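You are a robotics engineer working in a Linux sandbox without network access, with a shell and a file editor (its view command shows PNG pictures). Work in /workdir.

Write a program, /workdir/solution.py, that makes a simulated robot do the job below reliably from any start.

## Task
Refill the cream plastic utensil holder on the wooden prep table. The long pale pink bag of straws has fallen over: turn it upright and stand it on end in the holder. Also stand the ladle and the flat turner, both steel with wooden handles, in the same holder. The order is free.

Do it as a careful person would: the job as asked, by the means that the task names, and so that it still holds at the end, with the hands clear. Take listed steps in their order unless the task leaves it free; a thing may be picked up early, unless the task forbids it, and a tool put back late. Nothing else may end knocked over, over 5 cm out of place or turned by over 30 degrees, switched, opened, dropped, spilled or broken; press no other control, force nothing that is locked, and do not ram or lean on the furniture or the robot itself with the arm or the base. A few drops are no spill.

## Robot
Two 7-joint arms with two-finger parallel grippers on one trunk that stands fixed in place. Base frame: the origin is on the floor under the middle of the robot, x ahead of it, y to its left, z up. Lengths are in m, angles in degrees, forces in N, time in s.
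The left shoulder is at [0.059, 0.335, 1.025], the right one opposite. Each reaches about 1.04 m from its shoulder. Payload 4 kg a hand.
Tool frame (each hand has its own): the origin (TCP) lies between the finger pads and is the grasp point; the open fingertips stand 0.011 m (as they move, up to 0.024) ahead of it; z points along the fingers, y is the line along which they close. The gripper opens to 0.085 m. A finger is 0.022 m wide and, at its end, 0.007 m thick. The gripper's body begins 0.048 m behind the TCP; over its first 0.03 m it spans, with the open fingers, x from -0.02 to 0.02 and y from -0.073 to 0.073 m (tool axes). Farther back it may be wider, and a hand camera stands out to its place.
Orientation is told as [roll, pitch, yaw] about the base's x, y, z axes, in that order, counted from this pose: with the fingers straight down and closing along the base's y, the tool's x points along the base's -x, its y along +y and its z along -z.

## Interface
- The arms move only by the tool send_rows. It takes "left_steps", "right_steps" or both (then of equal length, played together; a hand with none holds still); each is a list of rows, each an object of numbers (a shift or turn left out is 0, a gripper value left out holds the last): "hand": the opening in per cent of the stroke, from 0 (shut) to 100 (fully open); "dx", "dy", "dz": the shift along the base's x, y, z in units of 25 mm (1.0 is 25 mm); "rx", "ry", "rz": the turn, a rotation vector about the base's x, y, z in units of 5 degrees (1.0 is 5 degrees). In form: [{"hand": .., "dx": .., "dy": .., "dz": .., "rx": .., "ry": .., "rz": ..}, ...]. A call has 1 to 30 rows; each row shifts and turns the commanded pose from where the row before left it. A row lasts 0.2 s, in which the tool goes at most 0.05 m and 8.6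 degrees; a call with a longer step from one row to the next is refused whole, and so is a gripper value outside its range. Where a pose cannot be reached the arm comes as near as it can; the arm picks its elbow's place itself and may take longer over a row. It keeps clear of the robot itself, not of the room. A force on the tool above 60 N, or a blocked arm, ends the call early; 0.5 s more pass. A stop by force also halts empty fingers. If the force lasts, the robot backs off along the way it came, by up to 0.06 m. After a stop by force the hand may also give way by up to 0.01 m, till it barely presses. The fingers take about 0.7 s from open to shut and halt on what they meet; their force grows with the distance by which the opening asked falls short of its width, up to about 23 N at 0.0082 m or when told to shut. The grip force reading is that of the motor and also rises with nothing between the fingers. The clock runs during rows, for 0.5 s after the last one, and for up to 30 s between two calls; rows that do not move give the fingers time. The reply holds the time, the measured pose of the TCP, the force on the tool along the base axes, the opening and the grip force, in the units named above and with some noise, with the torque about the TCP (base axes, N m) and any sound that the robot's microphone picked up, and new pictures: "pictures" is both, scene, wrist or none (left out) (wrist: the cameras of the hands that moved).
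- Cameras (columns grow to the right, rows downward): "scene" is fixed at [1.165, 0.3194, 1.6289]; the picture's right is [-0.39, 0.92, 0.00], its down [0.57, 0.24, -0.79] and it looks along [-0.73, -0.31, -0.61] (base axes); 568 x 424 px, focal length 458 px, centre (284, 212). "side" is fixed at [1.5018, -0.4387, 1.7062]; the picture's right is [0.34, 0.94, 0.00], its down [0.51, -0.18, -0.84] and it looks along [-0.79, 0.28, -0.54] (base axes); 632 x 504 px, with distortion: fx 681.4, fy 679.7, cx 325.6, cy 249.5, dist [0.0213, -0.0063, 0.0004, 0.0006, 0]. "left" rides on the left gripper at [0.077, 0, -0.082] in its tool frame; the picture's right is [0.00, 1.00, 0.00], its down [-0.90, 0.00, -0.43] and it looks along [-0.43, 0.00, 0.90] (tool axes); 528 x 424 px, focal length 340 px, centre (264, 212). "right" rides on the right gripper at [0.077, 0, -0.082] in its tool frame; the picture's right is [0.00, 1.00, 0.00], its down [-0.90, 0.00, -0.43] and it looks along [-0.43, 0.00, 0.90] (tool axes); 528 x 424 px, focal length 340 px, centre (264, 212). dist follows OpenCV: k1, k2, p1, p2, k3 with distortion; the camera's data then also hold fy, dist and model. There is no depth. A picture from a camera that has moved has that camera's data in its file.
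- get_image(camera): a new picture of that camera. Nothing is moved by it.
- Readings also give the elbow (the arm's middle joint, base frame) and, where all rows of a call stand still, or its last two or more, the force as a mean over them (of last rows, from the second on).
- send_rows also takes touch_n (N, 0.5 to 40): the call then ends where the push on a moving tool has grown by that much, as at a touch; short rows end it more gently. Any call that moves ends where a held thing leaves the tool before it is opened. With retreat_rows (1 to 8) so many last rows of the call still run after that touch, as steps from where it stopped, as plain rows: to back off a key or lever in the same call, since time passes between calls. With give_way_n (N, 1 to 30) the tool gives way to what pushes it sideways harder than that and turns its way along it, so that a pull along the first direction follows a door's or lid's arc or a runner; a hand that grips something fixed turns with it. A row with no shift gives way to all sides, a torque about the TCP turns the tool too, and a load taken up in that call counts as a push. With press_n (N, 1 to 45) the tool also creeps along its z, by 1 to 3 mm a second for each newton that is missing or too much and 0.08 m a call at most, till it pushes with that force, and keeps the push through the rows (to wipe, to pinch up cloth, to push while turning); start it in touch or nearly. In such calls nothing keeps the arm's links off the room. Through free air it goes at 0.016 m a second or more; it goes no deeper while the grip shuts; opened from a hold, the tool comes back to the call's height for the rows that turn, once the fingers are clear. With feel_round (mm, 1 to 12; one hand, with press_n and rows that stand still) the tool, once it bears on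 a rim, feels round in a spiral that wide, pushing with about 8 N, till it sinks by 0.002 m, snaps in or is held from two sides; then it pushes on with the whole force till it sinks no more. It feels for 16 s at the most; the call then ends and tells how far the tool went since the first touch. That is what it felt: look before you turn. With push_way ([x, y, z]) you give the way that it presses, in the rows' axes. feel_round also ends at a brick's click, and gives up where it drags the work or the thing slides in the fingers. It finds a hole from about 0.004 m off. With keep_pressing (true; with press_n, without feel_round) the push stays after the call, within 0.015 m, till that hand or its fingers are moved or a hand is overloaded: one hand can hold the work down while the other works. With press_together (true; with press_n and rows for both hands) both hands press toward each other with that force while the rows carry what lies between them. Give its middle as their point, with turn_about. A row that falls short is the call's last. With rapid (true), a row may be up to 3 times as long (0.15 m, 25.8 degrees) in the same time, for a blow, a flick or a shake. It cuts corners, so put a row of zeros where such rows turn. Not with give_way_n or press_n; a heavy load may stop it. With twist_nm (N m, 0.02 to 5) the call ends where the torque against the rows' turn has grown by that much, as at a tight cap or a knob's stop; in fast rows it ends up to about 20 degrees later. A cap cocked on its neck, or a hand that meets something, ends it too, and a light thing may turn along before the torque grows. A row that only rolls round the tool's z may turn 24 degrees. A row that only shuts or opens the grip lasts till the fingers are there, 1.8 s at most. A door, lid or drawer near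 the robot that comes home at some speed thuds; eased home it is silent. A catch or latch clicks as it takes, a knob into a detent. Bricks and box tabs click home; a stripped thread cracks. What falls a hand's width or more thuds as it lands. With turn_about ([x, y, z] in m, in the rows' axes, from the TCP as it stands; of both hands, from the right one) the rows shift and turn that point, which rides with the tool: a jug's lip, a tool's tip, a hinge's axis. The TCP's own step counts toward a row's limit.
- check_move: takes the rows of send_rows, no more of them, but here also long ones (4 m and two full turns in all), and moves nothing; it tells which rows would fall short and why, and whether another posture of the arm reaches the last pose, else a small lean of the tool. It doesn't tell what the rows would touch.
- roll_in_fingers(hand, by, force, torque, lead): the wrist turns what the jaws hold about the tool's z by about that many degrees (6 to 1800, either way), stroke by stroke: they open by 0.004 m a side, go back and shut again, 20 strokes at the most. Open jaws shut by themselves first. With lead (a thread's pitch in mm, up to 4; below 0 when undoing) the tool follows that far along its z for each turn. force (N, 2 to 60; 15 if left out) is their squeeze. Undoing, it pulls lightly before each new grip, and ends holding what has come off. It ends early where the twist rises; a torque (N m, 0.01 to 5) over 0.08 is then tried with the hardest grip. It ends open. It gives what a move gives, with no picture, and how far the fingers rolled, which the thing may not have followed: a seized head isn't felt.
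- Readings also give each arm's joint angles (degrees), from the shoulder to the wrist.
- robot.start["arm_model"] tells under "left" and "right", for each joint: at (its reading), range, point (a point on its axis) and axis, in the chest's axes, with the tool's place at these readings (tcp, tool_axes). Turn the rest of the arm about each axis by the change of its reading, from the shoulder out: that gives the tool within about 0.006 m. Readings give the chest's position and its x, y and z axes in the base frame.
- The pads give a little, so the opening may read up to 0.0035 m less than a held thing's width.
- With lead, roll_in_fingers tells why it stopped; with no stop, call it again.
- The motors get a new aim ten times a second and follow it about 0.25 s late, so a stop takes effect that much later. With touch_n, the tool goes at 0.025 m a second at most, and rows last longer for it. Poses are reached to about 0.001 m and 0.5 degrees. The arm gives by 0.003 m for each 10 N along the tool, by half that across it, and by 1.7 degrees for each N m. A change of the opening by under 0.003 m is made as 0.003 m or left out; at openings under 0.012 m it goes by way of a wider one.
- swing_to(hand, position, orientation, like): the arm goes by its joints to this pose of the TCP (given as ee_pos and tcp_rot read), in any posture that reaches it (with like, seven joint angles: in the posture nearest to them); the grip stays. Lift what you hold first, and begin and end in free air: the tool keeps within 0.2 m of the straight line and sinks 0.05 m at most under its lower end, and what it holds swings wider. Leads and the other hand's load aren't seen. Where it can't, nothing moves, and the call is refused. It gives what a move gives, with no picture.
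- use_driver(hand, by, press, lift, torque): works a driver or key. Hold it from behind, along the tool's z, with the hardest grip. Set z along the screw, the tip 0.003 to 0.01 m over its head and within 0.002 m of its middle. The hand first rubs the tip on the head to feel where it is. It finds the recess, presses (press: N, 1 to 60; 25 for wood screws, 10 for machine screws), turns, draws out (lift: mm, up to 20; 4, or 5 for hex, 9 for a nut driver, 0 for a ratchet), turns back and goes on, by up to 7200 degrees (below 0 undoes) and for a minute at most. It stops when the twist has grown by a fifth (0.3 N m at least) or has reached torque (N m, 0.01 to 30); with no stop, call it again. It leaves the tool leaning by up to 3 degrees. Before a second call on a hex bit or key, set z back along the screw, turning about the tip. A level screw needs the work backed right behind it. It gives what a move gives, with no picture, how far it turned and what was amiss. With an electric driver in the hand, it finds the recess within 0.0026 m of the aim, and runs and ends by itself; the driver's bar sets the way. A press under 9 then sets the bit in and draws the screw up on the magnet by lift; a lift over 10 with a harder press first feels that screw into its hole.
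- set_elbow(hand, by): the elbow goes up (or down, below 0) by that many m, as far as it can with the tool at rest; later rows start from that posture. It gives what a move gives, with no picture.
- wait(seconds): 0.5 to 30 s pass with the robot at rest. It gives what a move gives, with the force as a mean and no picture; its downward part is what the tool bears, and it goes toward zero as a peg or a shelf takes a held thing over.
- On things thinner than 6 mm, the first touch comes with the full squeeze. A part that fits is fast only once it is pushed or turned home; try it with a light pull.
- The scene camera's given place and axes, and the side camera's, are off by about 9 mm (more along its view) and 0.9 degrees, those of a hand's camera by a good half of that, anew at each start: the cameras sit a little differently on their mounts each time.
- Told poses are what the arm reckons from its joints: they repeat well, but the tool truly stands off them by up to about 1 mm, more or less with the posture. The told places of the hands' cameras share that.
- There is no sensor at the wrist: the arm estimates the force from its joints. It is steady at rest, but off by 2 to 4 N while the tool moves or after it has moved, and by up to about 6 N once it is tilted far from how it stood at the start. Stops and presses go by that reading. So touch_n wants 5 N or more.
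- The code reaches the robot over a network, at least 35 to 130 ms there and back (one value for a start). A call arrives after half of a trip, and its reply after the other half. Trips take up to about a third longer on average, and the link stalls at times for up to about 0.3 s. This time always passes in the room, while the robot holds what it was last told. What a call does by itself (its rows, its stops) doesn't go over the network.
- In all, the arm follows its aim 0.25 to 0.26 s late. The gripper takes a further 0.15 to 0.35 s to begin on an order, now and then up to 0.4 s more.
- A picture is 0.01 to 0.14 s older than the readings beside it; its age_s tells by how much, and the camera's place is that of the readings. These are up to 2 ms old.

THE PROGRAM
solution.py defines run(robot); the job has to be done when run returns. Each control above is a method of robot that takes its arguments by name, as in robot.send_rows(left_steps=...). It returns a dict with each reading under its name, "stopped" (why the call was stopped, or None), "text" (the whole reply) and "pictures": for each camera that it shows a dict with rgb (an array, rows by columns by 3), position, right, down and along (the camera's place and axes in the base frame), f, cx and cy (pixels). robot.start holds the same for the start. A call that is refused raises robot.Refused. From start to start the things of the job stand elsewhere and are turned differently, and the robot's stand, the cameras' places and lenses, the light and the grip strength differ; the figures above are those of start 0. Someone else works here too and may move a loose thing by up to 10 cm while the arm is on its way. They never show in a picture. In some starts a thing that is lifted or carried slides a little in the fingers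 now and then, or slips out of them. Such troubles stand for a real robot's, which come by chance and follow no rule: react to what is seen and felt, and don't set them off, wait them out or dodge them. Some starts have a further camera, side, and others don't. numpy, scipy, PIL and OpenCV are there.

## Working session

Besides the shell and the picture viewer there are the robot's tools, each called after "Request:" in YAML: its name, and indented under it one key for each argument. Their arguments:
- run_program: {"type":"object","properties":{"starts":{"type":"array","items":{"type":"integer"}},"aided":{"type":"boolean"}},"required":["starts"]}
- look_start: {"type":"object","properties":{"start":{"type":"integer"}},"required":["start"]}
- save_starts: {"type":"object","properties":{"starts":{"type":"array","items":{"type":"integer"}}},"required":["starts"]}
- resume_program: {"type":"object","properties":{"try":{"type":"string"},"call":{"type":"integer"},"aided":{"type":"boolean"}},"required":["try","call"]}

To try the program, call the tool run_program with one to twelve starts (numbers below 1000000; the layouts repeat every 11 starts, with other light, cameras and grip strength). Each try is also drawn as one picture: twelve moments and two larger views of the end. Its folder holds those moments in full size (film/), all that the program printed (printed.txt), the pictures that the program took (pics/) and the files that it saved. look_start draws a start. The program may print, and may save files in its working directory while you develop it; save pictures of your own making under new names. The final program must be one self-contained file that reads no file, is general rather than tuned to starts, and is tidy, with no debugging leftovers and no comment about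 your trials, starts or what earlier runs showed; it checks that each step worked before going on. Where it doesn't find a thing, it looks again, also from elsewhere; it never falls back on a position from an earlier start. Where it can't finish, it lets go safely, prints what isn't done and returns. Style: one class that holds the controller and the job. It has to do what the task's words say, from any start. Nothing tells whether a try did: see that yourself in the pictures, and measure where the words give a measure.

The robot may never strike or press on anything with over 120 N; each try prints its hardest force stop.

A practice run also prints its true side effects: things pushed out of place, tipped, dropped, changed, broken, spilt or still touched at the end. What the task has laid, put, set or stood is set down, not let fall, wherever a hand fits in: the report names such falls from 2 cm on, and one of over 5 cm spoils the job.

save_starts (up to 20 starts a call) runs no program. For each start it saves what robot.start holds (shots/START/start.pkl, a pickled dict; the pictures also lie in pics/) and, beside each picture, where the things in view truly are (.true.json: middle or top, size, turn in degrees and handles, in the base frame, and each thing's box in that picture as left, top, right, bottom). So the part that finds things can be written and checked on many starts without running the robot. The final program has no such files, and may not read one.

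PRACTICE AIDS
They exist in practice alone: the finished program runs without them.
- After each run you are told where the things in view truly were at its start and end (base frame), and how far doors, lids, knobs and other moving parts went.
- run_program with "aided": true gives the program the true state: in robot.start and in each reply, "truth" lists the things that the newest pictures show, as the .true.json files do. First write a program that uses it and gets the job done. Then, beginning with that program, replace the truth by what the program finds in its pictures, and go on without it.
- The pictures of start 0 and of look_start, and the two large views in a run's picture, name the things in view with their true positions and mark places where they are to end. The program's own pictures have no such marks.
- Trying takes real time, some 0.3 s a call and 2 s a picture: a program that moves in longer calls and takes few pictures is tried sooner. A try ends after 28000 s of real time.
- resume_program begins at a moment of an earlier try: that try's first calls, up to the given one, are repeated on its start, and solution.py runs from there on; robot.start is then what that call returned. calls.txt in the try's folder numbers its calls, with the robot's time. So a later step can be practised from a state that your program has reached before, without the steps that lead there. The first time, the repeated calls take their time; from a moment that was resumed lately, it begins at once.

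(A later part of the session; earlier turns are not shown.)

View /workdir/dev/m_a.png

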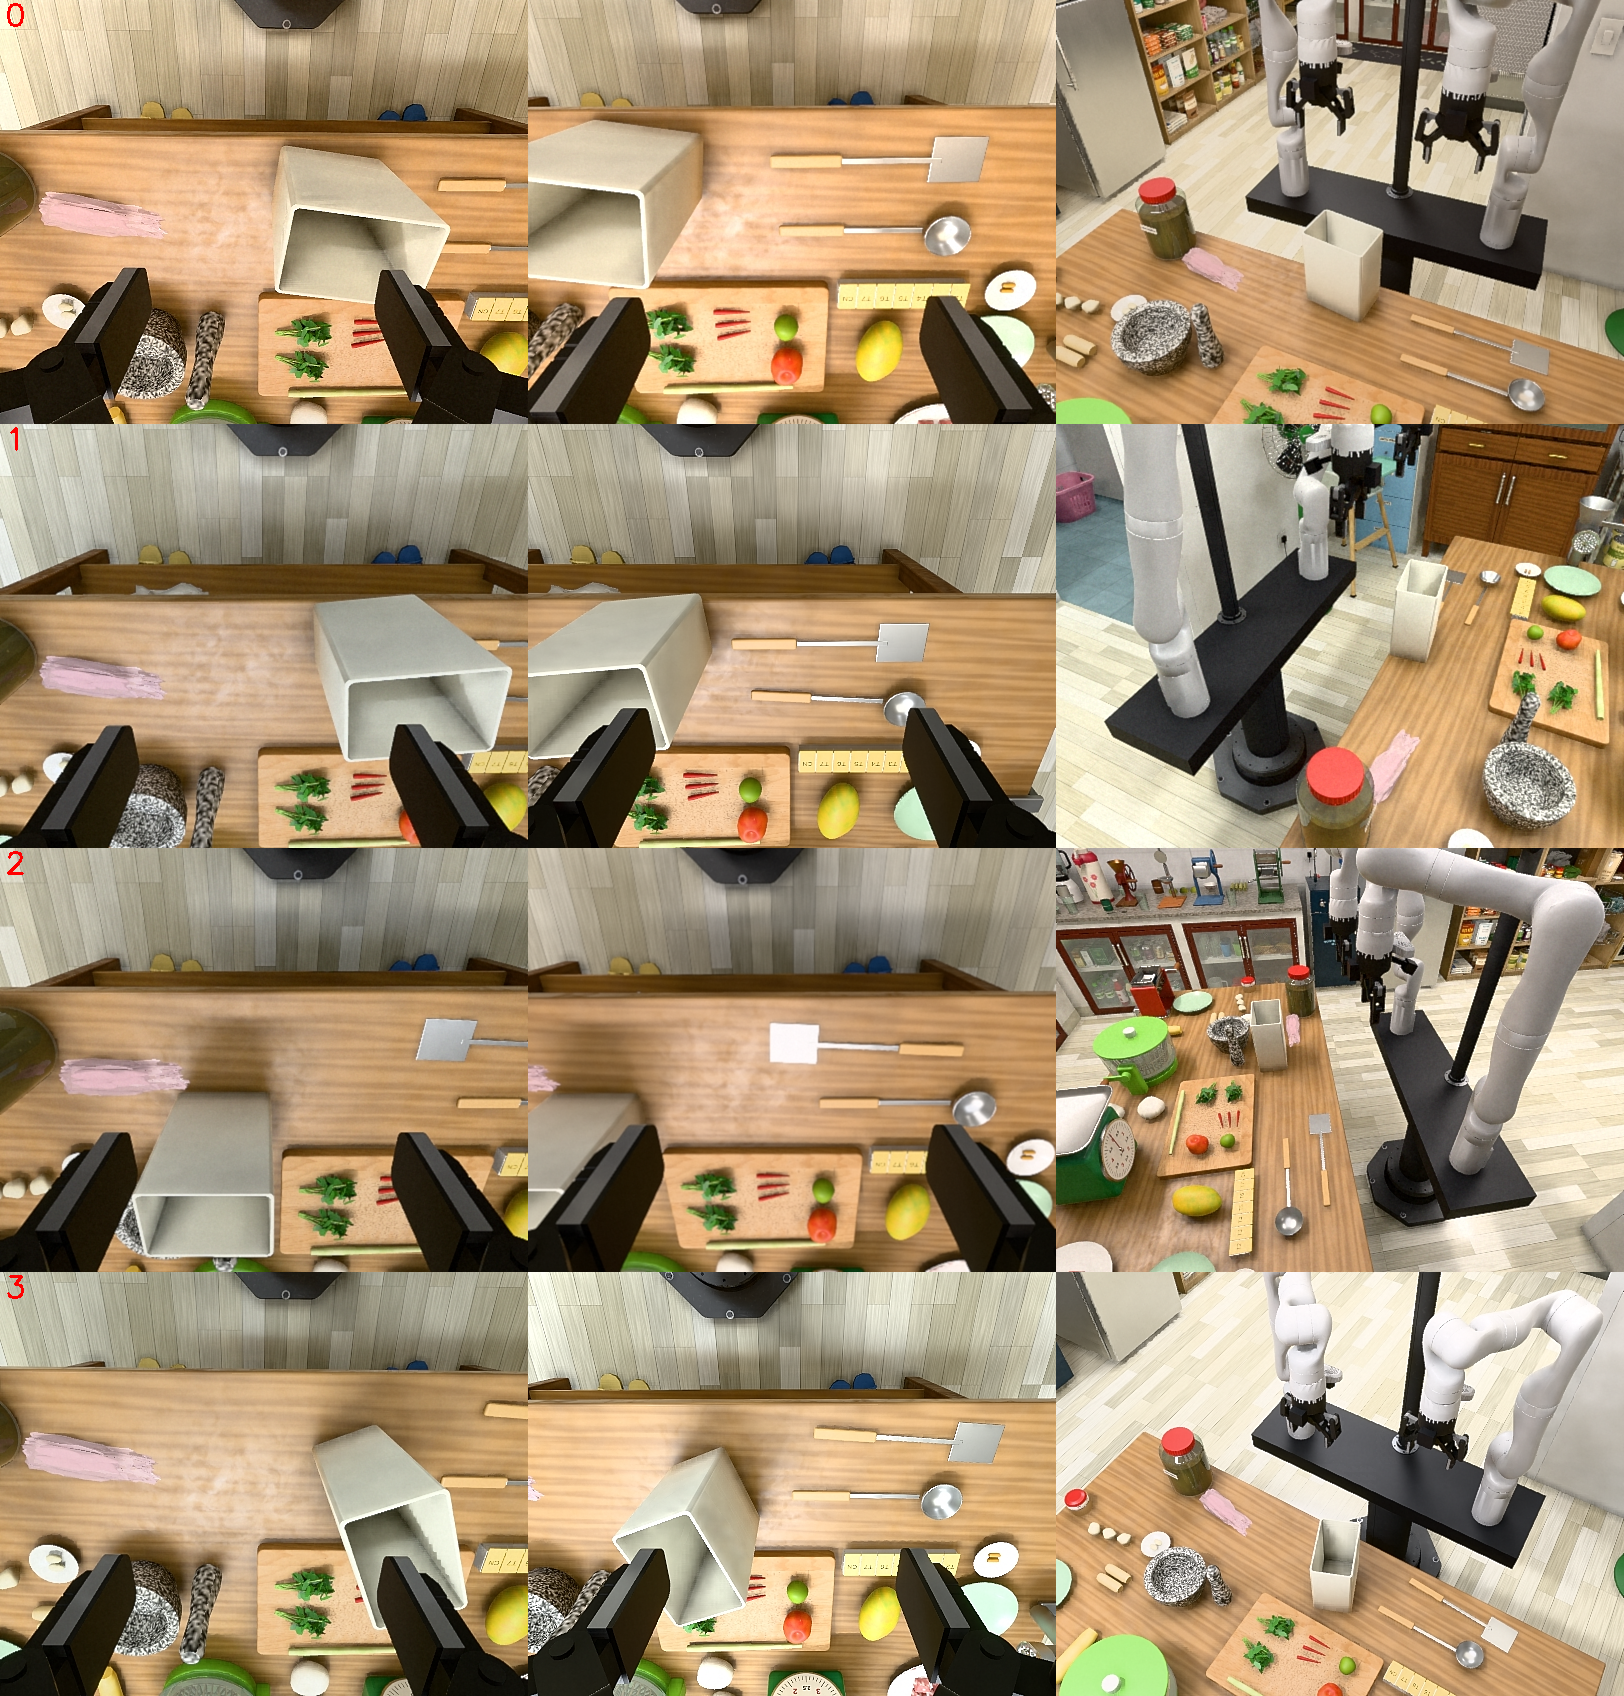

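View /workdir/dev/m_b.png

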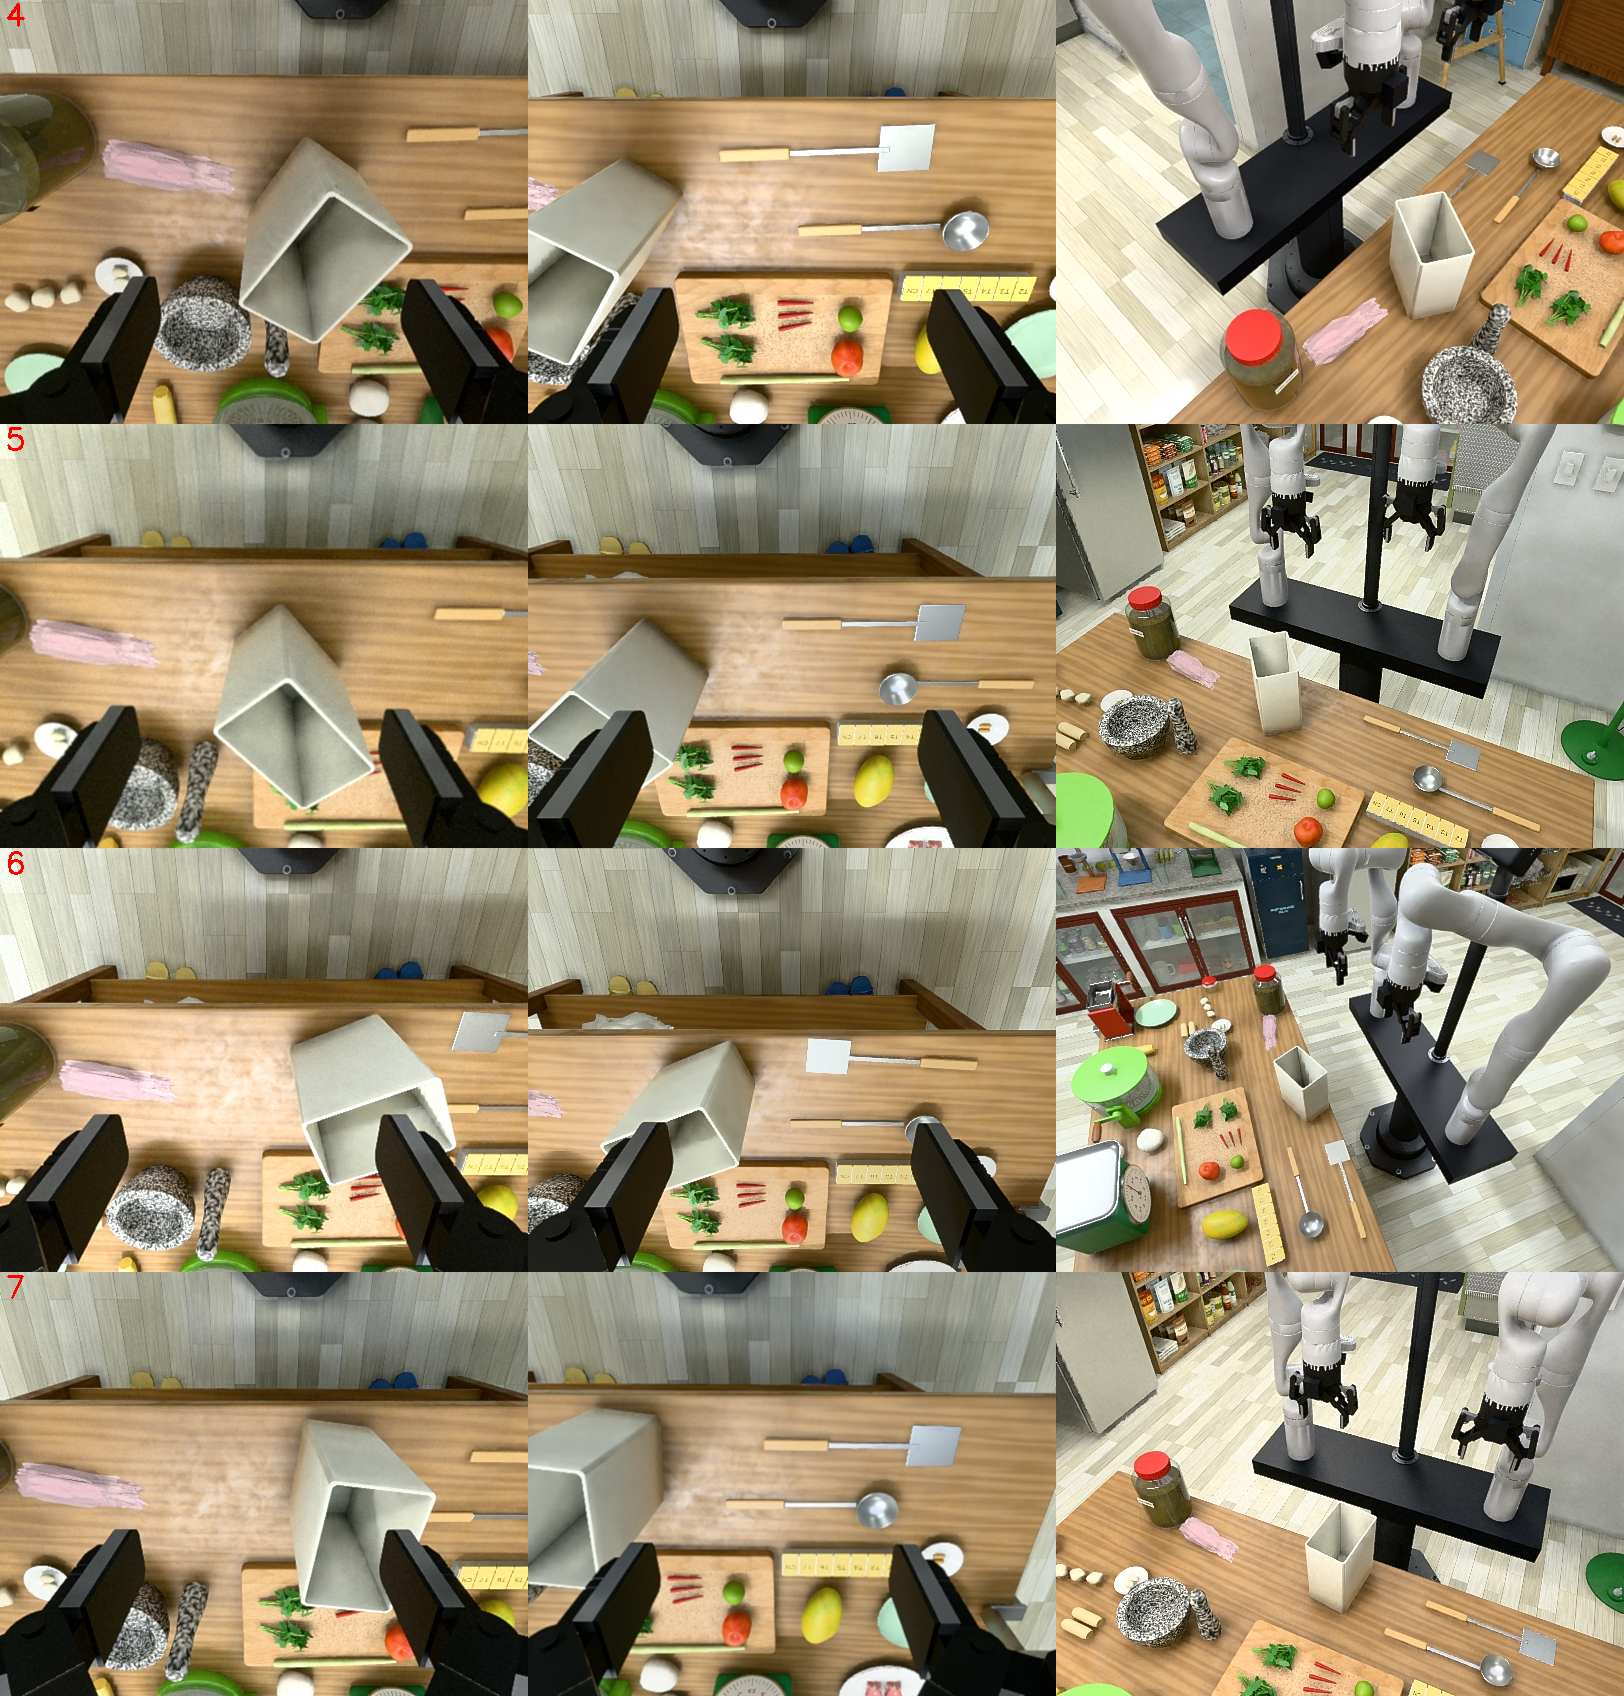

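View /workdir/dev/m_c.png

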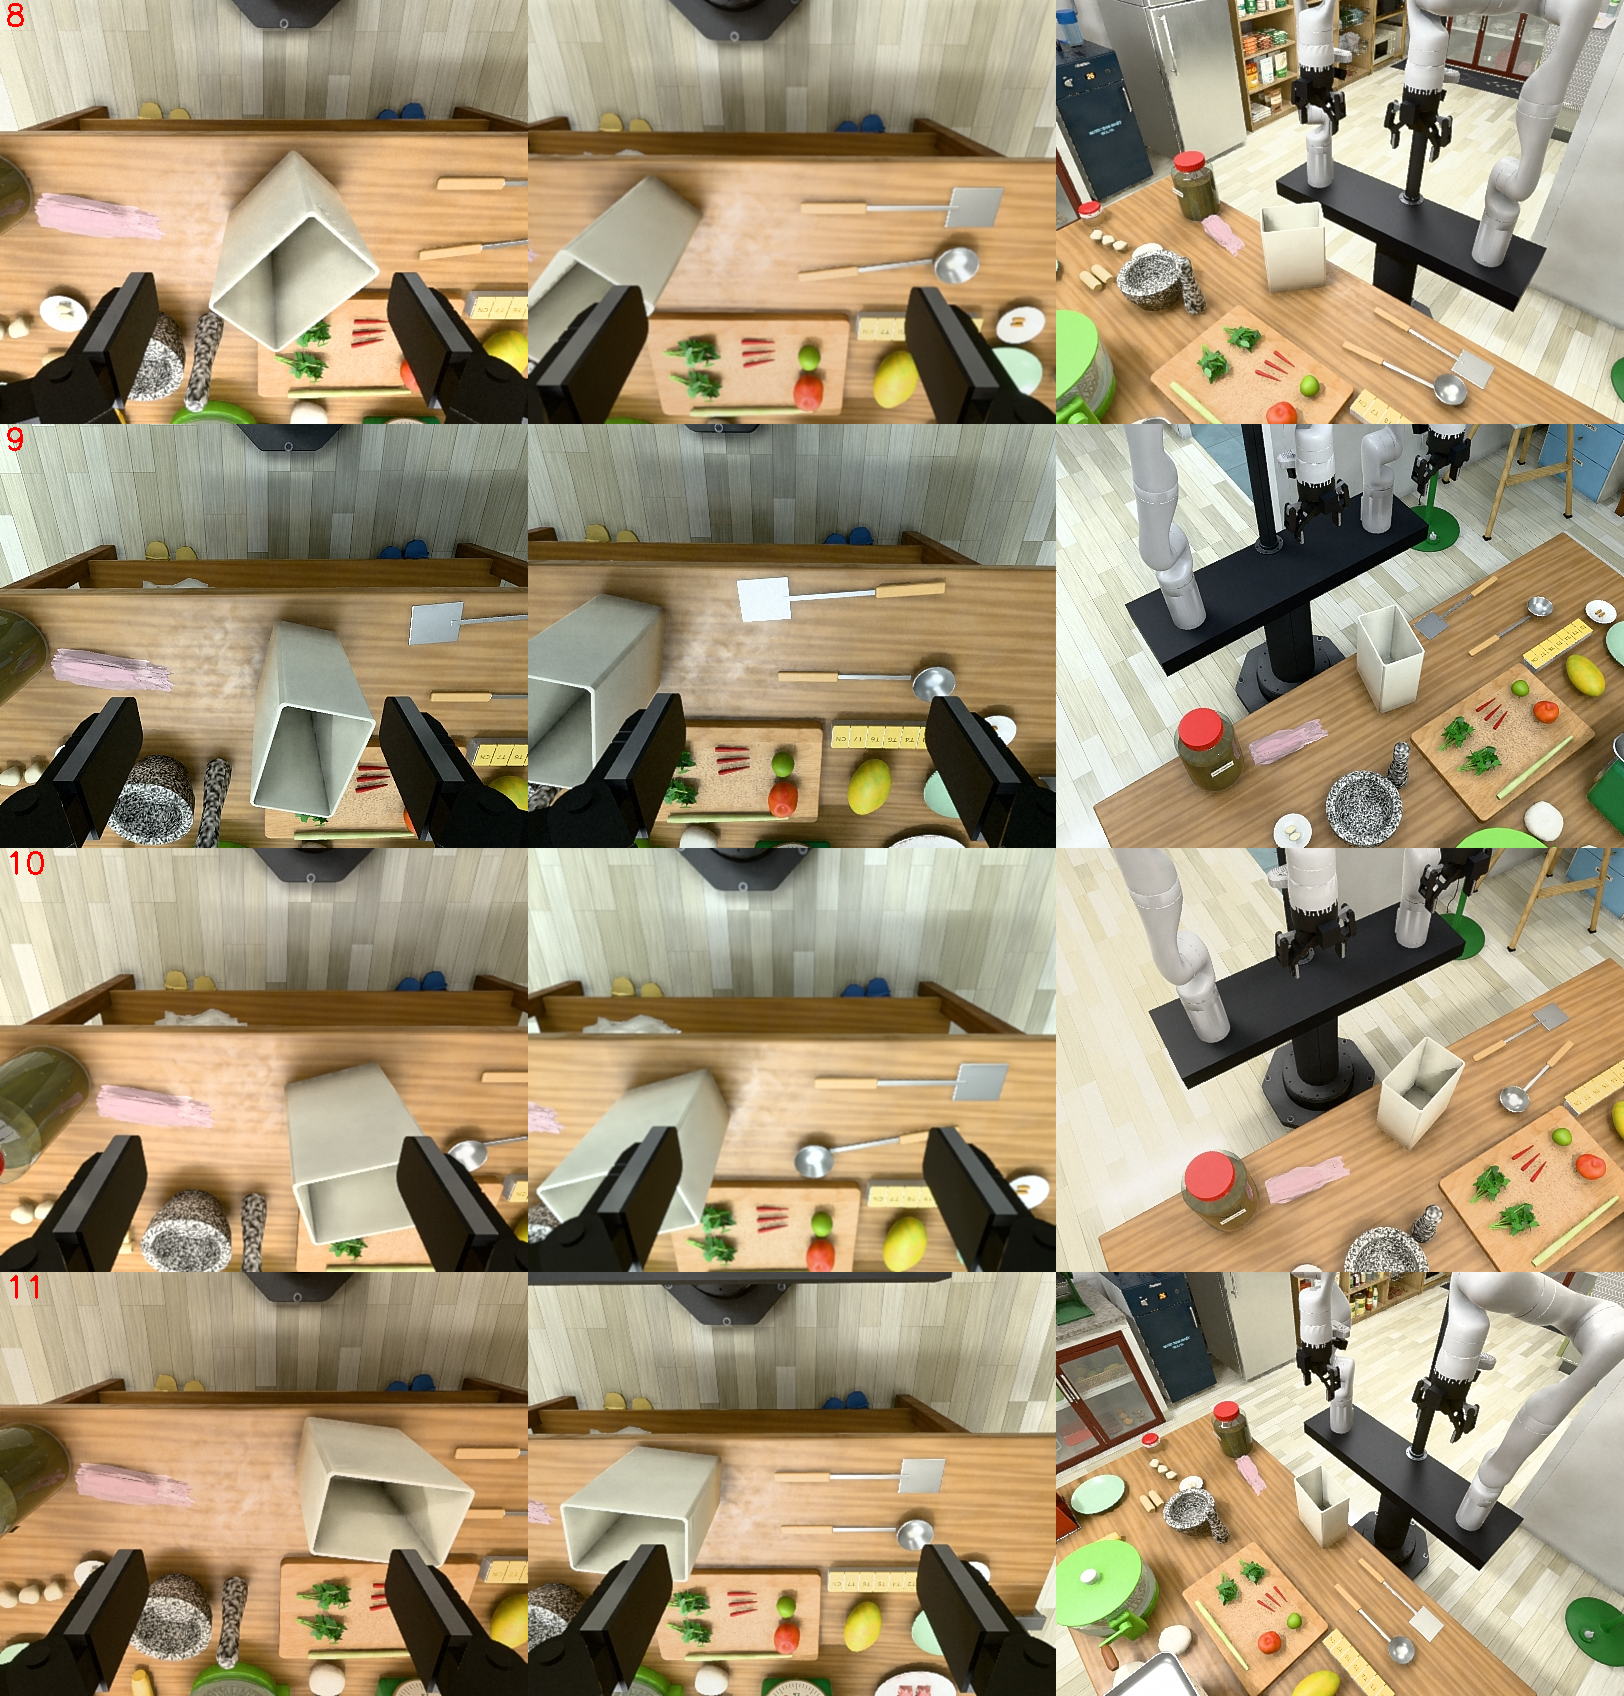

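```bash
cd /workdir; cat > dev/base.py <<'E'
import numpy as np, pickle, os, time
from scipy.spatial.transform import Rotation as Rot
R0=np.diag([-1.,1.,-1.])
def rpy2R(r): return Rot.from_euler('xyz',r,degrees=True).as_matrix()@R0
def R2rpy(R): return Rot.from_matrix(R@R0.T).as_euler('xyz',degrees=True)
class B:
    def __init__(s,robot):
        s.r=robot; s.st=dict(robot.start); s.log=[]
    def upd(s,rep):
        s.st.update({k:v for k,v in rep.items()}); return rep
    def pose(s,h): return np.array(s.st[h+'_ee_pos']),rpy2R(s.st[h+'_tcp_rot'])
    def rows(s,h,p,R,hand=None,step=0.04,ang=7):
        p0,Ra=s.pose(h); d=np.array(p)-p0; rv=np.degrees(Rot.from_matrix(R@Ra.T).as_rotvec())
        n=int(max(1,np.ceil(np.linalg.norm(d)/step),np.ceil(np.linalg.norm(rv)/ang)))
        row=dict(zip(('dx','dy','dz','rx','ry','rz'),[float(x) for x in np.r_[d/n/0.025,rv/n/5]]))
        if hand is not None: row['hand']=hand
        return [dict(row) for _ in range(n)]
    def go(s,h,p,R,hand=None,step=0.04,ang=7,**k):
        rows=s.rows(h,p,R,hand,step,ang)
        for i in range(0,len(rows),30):
            rep=s.upd(s.r.send_rows(**{h+'_steps':rows[i:i+30]},**k))
            if rep['stopped']: print('STOPPED',rep['stopped']); break
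        pp,RR=s.pose(h)
        print(h,'t',s.st['clock'],'at',pp,'err mm %.1f deg %.1f'%(1000*np.linalg.norm(pp-p),np.degrees(Rot.from_matrix(R@RR.T).magnitude())),'q',s.st[h+'_joint angles'],'F',s.st[h+'_force'],'open',s.st[h+'_opening'],s.st[h+'_grasp_force'])
        return rep
    def grip(s,h,v):
        rep=s.upd(s.r.send_rows(**{h+'_steps':[{'hand':v}]}))
        print('grip',h,v,s.st[h+'_opening'],s.st[h+'_grasp_force'],s.st[h+'_force']); return rep
    def shot(s,c,tag=''):
        rep=s.r.get_image(camera=c)
        s.log.append(dict(tag=tag,cam=c,pic=rep['pictures'][c],st={k:v for k,v in s.st.items() if k not in('pictures','text')},truth=rep.get('truth')))
        return rep
    def save(s): pickle.dump(s.log,open('log.pkl','wb'))
def frame(z,x):
    z=np.array(z,float); z/=np.linalg.norm(z); x=np.array(x,float); x-=z*(x@z); x/=np.linalg.norm(x)
    return np.c_[x,np.cross(z,x),z]
E
cat dev/base.py > solution.py; cat >> solution.py <<'E'
def run(robot):
    b=B(robot); print(os.getcwd(), os.listdir('.'), [a for a in dir(robot) if a[0]!='_'])
    print(robot.start['truth'])
    rep=b.shot('left'); print({k:v for k,v in rep.items() if k!='pictures'})
    rep=robot.check_move(left_steps=[{'dx':8},{'dx':8},{'dx':8}]); print({k:v for k,v in rep.items() if k!='pictures'})
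    rep=robot.check_move(left_steps=[{'dx':1}]); print({k:v for k,v in rep.items() if k!='pictures'})
    rep=b.go('right',[0.5,-0.31,1.05],rpy2R([0,0,0])); print({k:v for k,v in rep.items() if k!='pictures'})
    b.shot('right')
    b.go('right',[0.55,-0.31,0.9],rpy2R([0,0,-11])); b.shot('right')
    b.go('right',[0.5,-0.31,1.15],rpy2R([0,0,0]))
    b.go('left',[0.52,0.34,1.0],rpy2R([0,0,0])); b.shot('left')
    b.go('left',[0.58,0.27,0.9],rpy2R([0,0,0])); b.shot('left')
    b.go('left',[0.58,0.42,0.9],rpy2R([0,0,0])); b.shot('left')
    b.go('left',[0.48,0.42,0.9],rpy2R([0,0,0])); b.shot('left')
    b.go('left',[0.48,0.36,1.15],rpy2R([0,0,0]))
    # left looks sideways at right gripper
    b.go('left',[0.5,0.05,1.2],frame([0,-1,0],[0,0,1])); b.shot('left'); b.shot('scene'); b.shot('side')
    b.go('right',[0.45,-0.2,1.08],rpy2R([0,0,0])); b.shot('left')
    b.go('right',[0.45,-0.2,1.08],rpy2R([0,0,90])); b.shot('left')
    b.grip('right',45); b.shot('left'); b.shot('right')
    b.grip('right',0); b.shot('left'); b.shot('right')
    b.save()
E
```

```text
(no output)
```

Request:
run_program:
  starts: [0]
  aided: true

```text
start 0: the program ran to its end; ended at 29 s after 31 calls; force stops 0; side effects: none; picture: runs/002_start0/film.png
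truly, at the start (base frame, m): ladle middle [0.58, 0.342, 0.793], turned 90.0 degrees; turner middle [0.47, 0.34, 0.784], turned 90.0 degrees; straw bag middle [0.526, -0.31, 0.795], turned 169.0 degrees; utensil holder middle [0.471, 0.02, 0.885], turned 82.0 degrees
truly, at the end (base frame, m): ladle middle [0.58, 0.342, 0.793], turned 90.0 degrees; turner middle [0.47, 0.34, 0.784], turned 90.0 degrees; straw bag middle [0.526, -0.31, 0.795], turned 169.0 degrees; utensil holder middle [0.471, 0.02, 0.885], turned 82.0 degrees; sour plum jar middle [0.48, -0.48, 0.88], turned 90.0 degrees; stone pestle middle [0.74, -0.165, 0.865], turned 90.0 degrees; stone mortar middle [0.77, -0.28, 0.823], turned 90.0 degrees; garlic clove middle [0.701, -0.42, 0.795], turned 90.0 degrees; basil bunch middle [0.74, 0.0, 0.816], turned 100.0 degrees; sauce dish middle [0.71, -0.42, 0.791], turned 90.0 degrees
truly, parts that move: morning pill box saturday lid turns from 0 (shut) to 110 (open) degrees: -0 at the start, -0 to -0 on the way, -0 at the end; morning pill box friday lid turns from 0 (shut) to 110 (open) degrees: -0 at the start, -0 to -0 on the way, -0 at the end; morning pill box sunday lid turns from 0 (shut) to 110 (open) degrees: -0 at the start, -0 to -0 on the way, -0 at the end; morning pill box thursday lid turns from 0 (shut) to 110 (open) degrees: -0 at the start, -0 to -0 on the way, -0 at the end; morning pill box wednesday lid turns from 0 (shut) to 110 (open) degrees: -0 at the start, -0 to -0 on the way, -0 at the end; morning pill box tuesday lid turns from 0 (shut) to 110 (open) degrees: -0 at the start, -0 to -0 on the way, -0 at the end; morning pill box monday lid turns from 0 (shut) to 110 (open) degrees: -0 at the start, -0 to -0 on the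 way, -0 at the end
_z': [0.78, 0.95]}, {'name': 'sauce dish', 'centre': [0.71, -0.42, 0.791], 'size': [0.08, 0.076, 0.022], 'yaw': 90.0, 'tilt': 0, 'foot_top_z': [0.78, 0.802]}, {'name': 'garlic clove', 'centre': [0.719, -0.42, 0.795], 'size': [0.025, 0.016, 0.014], 'yaw': 90.0, 'tilt': 0, 'foot_top_z': [0.788, 0.802]}, {'name': 'stone mortar', 'centre': [0.77, -0.28, 0.823], 'size': [0.156, 0.156, 0.087], 'yaw': 90.0, 'tilt': 0, 'foot_top_z': [0.78, 0.867]}, {'name': 'utensil holder', 'centre': [0.471, 0.02, 0.885], 'size': [0.15, 0.1, 0.21], 'yaw': 82.0, 'tilt': 0, 'foot_top_z': [0.78, 0.99]}, {'name': 'dough ball', 'centre': [0.74, -0.506, 0.797], 'size': [0.035, 0.035, 0.034], 'yaw': 170.0, 'tilt': 0, 'foot_top_z': [0.78, 0.814]}, {'name': 'dough ball', 'centre': [0.75, -0.553, 0.797], 'size': [0.035, 0.035, 0.034], 'yaw': 130.0, 'tilt': 0, 'foot_top_z': [0.78, 0.814]}, {'name': 'spring roll', 'centre': [0.828, -0.45, 0.793], 'size': [0.075, 0.027, 0.026], 'yaw': 90.0, 'tilt': 0, 'foot_top_z': [0.78, 0.806]}]}
right t 4.3 at [ 0.5502 -0.3097  0.8998] err mm 0.4 deg 0.4 q [-1.3, 32.9, -5.7, 89.9, 3.9, 57.6, 163.2] F [0.4, 1.1, 0.9] open 0.0853 0.1
right t 6.5 at [ 0.4986 -0.3095  1.1496] err mm 1.5 deg 0.4 q [-3.7, 17.7, -9.3, 66.5, 2.7, 95.7, 175.3] F [1.8, 1.2, -1.1] open 0.0853 0.1
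left t 8.5 at [0.5205 0.3404 1.0002] err mm 0.7 deg 0.1 q [-19.1, 25.5, -26.7, 85.4, 11.6, 72.0, 171.1] F [0.3, -1.0, 0.6] open 0.0853 0.0
left t 10.2 at [0.5797 0.2698 0.8997] err mm 0.5 deg 0.1 q [-7.7, 39.0, -24.5, 82.3, 17.1, 62.4, 160.1] F [-0.2, -0.1, 0.9] open 0.0853 0.0
left t 11.8 at [0.5794 0.4197 0.9009] err mm 1.1 deg 0.2 q [-30.8, 42.4, -37.5, 81.1, 26.6, 65.4, 169.6] F [0.4, -0.9, 0.0] open 0.0853 0.0
left t 13.3 at [0.4806 0.4202 0.9002] err mm 0.7 deg 0.2 q [-42.8, 33.6, -46.1, 101.5, 28.6, 56.9, 165.5] F [0.2, -0.5, 0.1] open 0.0853 0.2
left t 15.5 at [0.4798 0.3602 1.15  ] err mm 0.3 deg 0.2 q [-37.5, 21.7, -53.3, 69.0, 17.5, 97.1, 168.6] F [0.4, 0.1, -1.5] open 0.0853 0.1
left t 19.9 at [0.4998 0.0504 1.1998] err mm 0.5 deg 0.5 q [-39.9, 41.8, -58.5, 100.1, -67.2, 62.0, 122.6] F [-1.0, -0.4, 1.8] open 0.0853 0.1
right t 21.9 at [ 0.4498 -0.1994  1.0804] err mm 0.7 deg 0.1 q [7.6, 14.4, -14.4, 83.9, 3.7, 82.0, 158.0] F [0.4, -1.0, -0.2] open 0.0853 0.1
right t 25.4 at [ 0.4494 -0.1993  1.0798] err mm 0.9 deg 17.0 q [-20.4, 60.2, -117.9, 83.1, 59.9, 117.5, 175.3] F [2.1, 0.4, 0.0] open 0.0853 0.0
grip right 45 0.0384 0.1 [2.1, 0.4, 0.0]
grip right 0 0.0 17.1 [2.0, 0.3, 0.0]
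```

```bash
cd /workdir; ls runs/002_start0 runs/002_start0/pics; cut -c1-900 runs/002_start0/printed.txt | head -14; cat runs/002_start0/calls.txt | head -8 | cut -c1-200
```

```text
runs/002_start0:
calls.txt
film
film.png
log.pkl
pics
printed.txt
solution.py

runs/002_start0/pics:
000_left.json
000_left.png
000_right.json
000_right.png
000_scene.json
000_scene.png
000_side.json
000_side.png
001_left.json
001_left.png
005_right.json
005_right.png
007_right.json
007_right.png
011_left.json
011_left.png
013_left.json
013_left.png
016_left.json
016_left.png
018_left.json
018_left.png
022_left.json
022_left.png
023_scene.json
023_scene.png
024_side.json
024_side.png
026_left.json
026_left.png
029_left.json
029_left.png
031_left.json
031_left.png
032_right.json
032_right.png
034_left.json
034_left.png
035_right.json
035_right.png
/workdir/runs/002_start0 ['.link', 'solution.py', 'printed.txt', 'pics'] ['Refused', 'start']
[{'name': 'ladle', 'centre': [0.58, 0.342, 0.793], 'size': [0.284, 0.068, 0.026], 'yaw': 90.0, 'tilt': 0, 'foot_top_z': [0.78, 0.806]}, {'name': 'turner', 'centre': [0.47, 0.34, 0.784], 'size': [0.3, 0.066, 0.009], 'yaw': 90.0, 'tilt': 1, 'foot_top_z': [0.778, 0.79]}, {'name': 'straw bag', 'centre': [0.526, -0.31, 0.795], 'size': [0.06, 0.034, 0.19], 'yaw': 169.0, 'tilt': 92, 'foot_top_z': [0.773, 0.818]}, {'name': 'utensil holder', 'centre': [0.471, 0.02, 0.885], 'size': [0.15, 0.1, 0.21], 'yaw': 82.0, 'tilt': 0, 'foot_top_z': [0.78, 0.99]}]
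{'stopped': None, 'text': 'taken', 'taken': '', 'truth': [{'name': 'ladle', 'centre': [0.58, 0.342, 0.793], 'size': [0.284, 0.068, 0.026], 'yaw': 90.0, 'tilt': 0, 'foot_top_z': [0.78, 0.806]}, {'name': 'turner', 'centre': [0.47, 0.34, 0.784], 'size': [0.3, 0.066, 0.009], 'yaw': 90.0, 'tilt': 1, 'foot_top_z': [0.778, 0.79]}, {'name': 'straw bag', 'centre': [0.526, -0.31, 0.795], 'size': [0.06, 0.034, 0.19], 'yaw': 169.0, 'tilt': 92, 'foot_top_z': [0.773, 0.818]}, {'name': 'utensil holder', 'centre': [0.471, 0.02, 0.885], 'size': [0.15, 0.1, 0.21], 'yaw': 82.0, 'tilt': 0, 'foot_top_z': [0.78, 0.99]}]}
{'stopped': None, 'text': 'left hand would fall short: row 2, 3 (row 2: joint 6 at its end (1 is at the shoulder); short by 0.191 m and 0.0 degrees; no clear posture reaches the last pose from here)', 'left hand would fall short': 'row 2, 3 (row 2: joint 6 at its end (1 is at the shoulder); short by 0.191 m and 0.0 degrees; no clear posture reaches the last pose from here)', 'truth': [{'name': 'ladle', 'centre': [0.58, 0.342, 0.793], 'size': [0.284, 0.068, 0.026], 'yaw': 90.0, 'tilt': 0, 'foot_top_z': [0.78, 0.806]}, {'name': 'turner', 'centre': [0.47, 0.34, 0.784], 'size': [0.3, 0.066, 0.009], 'yaw': 90.0, 'tilt': 1, 'foot_top_z': [0.778, 0.79]}, {'name': 'straw bag', 'centre': [0.526, -0.31, 0.795], 'size': [0.06, 0.034, 0.19], 'yaw': 169.0, 'tilt': 92, 'foot_top_z': [0.773, 0.818]}, {'name': 'utensil holder', 'centre': [0.471, 0.02, 0.885], 'size': [0.15, 0.1, 0.21], 'yaw': 82.0, 'til
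{'stopped': None, 'text': 'every row is in reach', 'every row is in reach': '', 'truth': [{'name': 'ladle', 'centre': [0.58, 0.342, 0.793], 'size': [0.284, 0.068, 0.026], 'yaw': 90.0, 'tilt': 0, 'foot_top_z': [0.78, 0.806]}, {'name': 'turner', 'centre': [0.47, 0.34, 0.784], 'size': [0.3, 0.066, 0.009], 'yaw': 90.0, 'tilt': 1, 'foot_top_z': [0.778, 0.79]}, {'name': 'straw bag', 'centre': [0.526, -0.31, 0.795], 'size': [0.06, 0.034, 0.19], 'yaw': 169.0, 'tilt': 92, 'foot_top_z': [0.773, 0.818]}, {'name': 'utensil holder', 'centre': [0.471, 0.02, 0.885], 'size': [0.15, 0.1, 0.21], 'yaw': 82.0, 'tilt': 0, 'foot_top_z': [0.78, 0.99]}]}
right t 2.7 at [ 0.5005 -0.3108  1.0504] err mm 1.0 deg 0.1 q [-3.3, 18.8, -7.9, 83.1, 2.5, 78.3, 175.4] F [1.4, 2.5, -1.6] open 0.0853 0.0
{'stopped': None, 'text': "clock: 2.7\nleft_ee_pos: [0.405, 0.2172, 1.1739]\nleft_tcp_rot: [-0.1, 0.0, 0.0]\nleft_force: [0.8, -0.5, 0.5]\nleft_ft_torque: [0.14, 0.14, -0.08]\nleft_opening: 0.0853\nleft_grasp_force: 0.1\nleft_joint angles: [-8.9, 9.1, -33.0, 74.7, 4.9, 97.6, 156.9]\nleft_elbow: [0.121, 0.3459, 1.4411]\nright_ee_pos: [0.5005, -0.3108, 1.0504]\nright_tcp_rot: [0.1, 0.0, 0.0]\nright_force: [1.4, 2.5, -1.6]\nright_ft_torque: [-0.44, 0.17, 0.08]\nright_opening: 0.0853\nright_grasp_force: 0.0\nright_joint angles: [-3.3, 18.8, -7.9, 83.1, 2.5, 78.3, 175.4]\nright_elbow: [0.1939, -0.343, 1.4232]\nright joints allow a turn about the tool's z of: [360.0, 0.0]\nchest position: [0.0001, -0.0, 1.0248]\nchest axes: [[1.0, 0.0, -0.0001], [0.0, 1.0, 0.0], [0.0001, 0.0, 1.0]]", 'clock': 2.7, 'left_ee_pos': [0.405, 0.2172, 1.1739], 'left_tcp_rot': [-0.1, 0.0, 0.0], 'left_force': [0.8, -0.
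right t 4.3 at [ 0.5502 -0.3097  0.8998] err mm 0.4 deg 0.4 q [-1.3, 32.9, -5.7, 89.9, 3.9, 57.6, 163.2] F [0.4, 1.1, 0.9] open 0.0853 0.1
right t 6.5 at [ 0.4986 -0.3095  1.1496] err mm 1.5 deg 0.4 q [-3.7, 17.7, -9.3, 66.5, 2.7, 95.7, 175.3] F [1.8, 1.2, -1.1] open 0.0853 0.1
left t 8.5 at [0.5205 0.3404 1.0002] err mm 0.7 deg 0.1 q [-19.1, 25.5, -26.7, 85.4, 11.6, 72.0, 171.1] F [0.3, -1.0, 0.6] open 0.0853 0.0
left t 10.2 at [0.5797 0.2698 0.8997] err mm 0.5 deg 0.1 q [-7.7, 39.0, -24.5, 82.3, 17.1, 62.4, 160.1] F [-0.2, -0.1, 0.9] open 0.0853 0.0
left t 11.8 at [0.5794 0.4197 0.9009] err mm 1.1 deg 0.2 q [-30.8, 42.4, -37.5, 81.1, 26.6, 65.4, 169.6] F [0.4, -0.9, 0.0] open 0.0853 0.0
left t 13.3 at [0.4806 0.4202 0.9002] err mm 0.7 deg 0.2 q [-42.8, 33.6, -46.1, 101.5, 28.6, 56.9, 165.5] F [0.2, -0.5, 0.1] open 0.0853 0.2
left t 15.5 at [0.4798 0.3602 1.15  ] err mm 0.3 deg 0.2 q [-37.5, 21.7, -53.3, 69.0, 17.5, 97.1, 168.6] F [0.4, 0.1, -1.5] open 0.0853 0.1
1 0.1 s get_image
2 0.3 s check_move
3 0.4 s check_move
4 2.7 s send_rows
5 2.8 s get_image
6 4.3 s send_rows
7 4.4 s get_image
8 6.5 s send_rows
```

```bash
cd /workdir; cat > dev/mont.py <<'E'
import sys, cv2, numpy as np, os
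# usage: mont.py out ncols scale files...
out,nc,sc=sys.argv[1],int(sys.argv[2]),float(sys.argv[3])
ims=[]
for f in sys.argv[4:]:
    im=cv2.imread(f); im=cv2.resize(im,(int(528*sc),int(424*sc)),interpolation=cv2.INTER_AREA if sc<1 else cv2.INTER_CUBIC)
    cv2.putText(im,os.path.basename(f)[:-4],(4,14),0,0.5,(0,0,255),1); ims.append(im)
while len(ims)%nc: ims.append(ims[0]*0)
cv2.imwrite(out,np.vstack([np.hstack(ims[i:i+nc]) for i in range(0,len(ims),nc)]))
E
P=runs/002_start0/pics; python3 dev/mont.py dev/m.png 3 1 $P/005_right.png $P/007_right.png $P/011_left.png $P/013_left.png $P/016_left.png $P/018_left.png $P/022_left.png $P/029_left.png $P/031_left.png $P/032_right.png $P/023_scene.png $P/024_side.png
```

```text
(no output)
```

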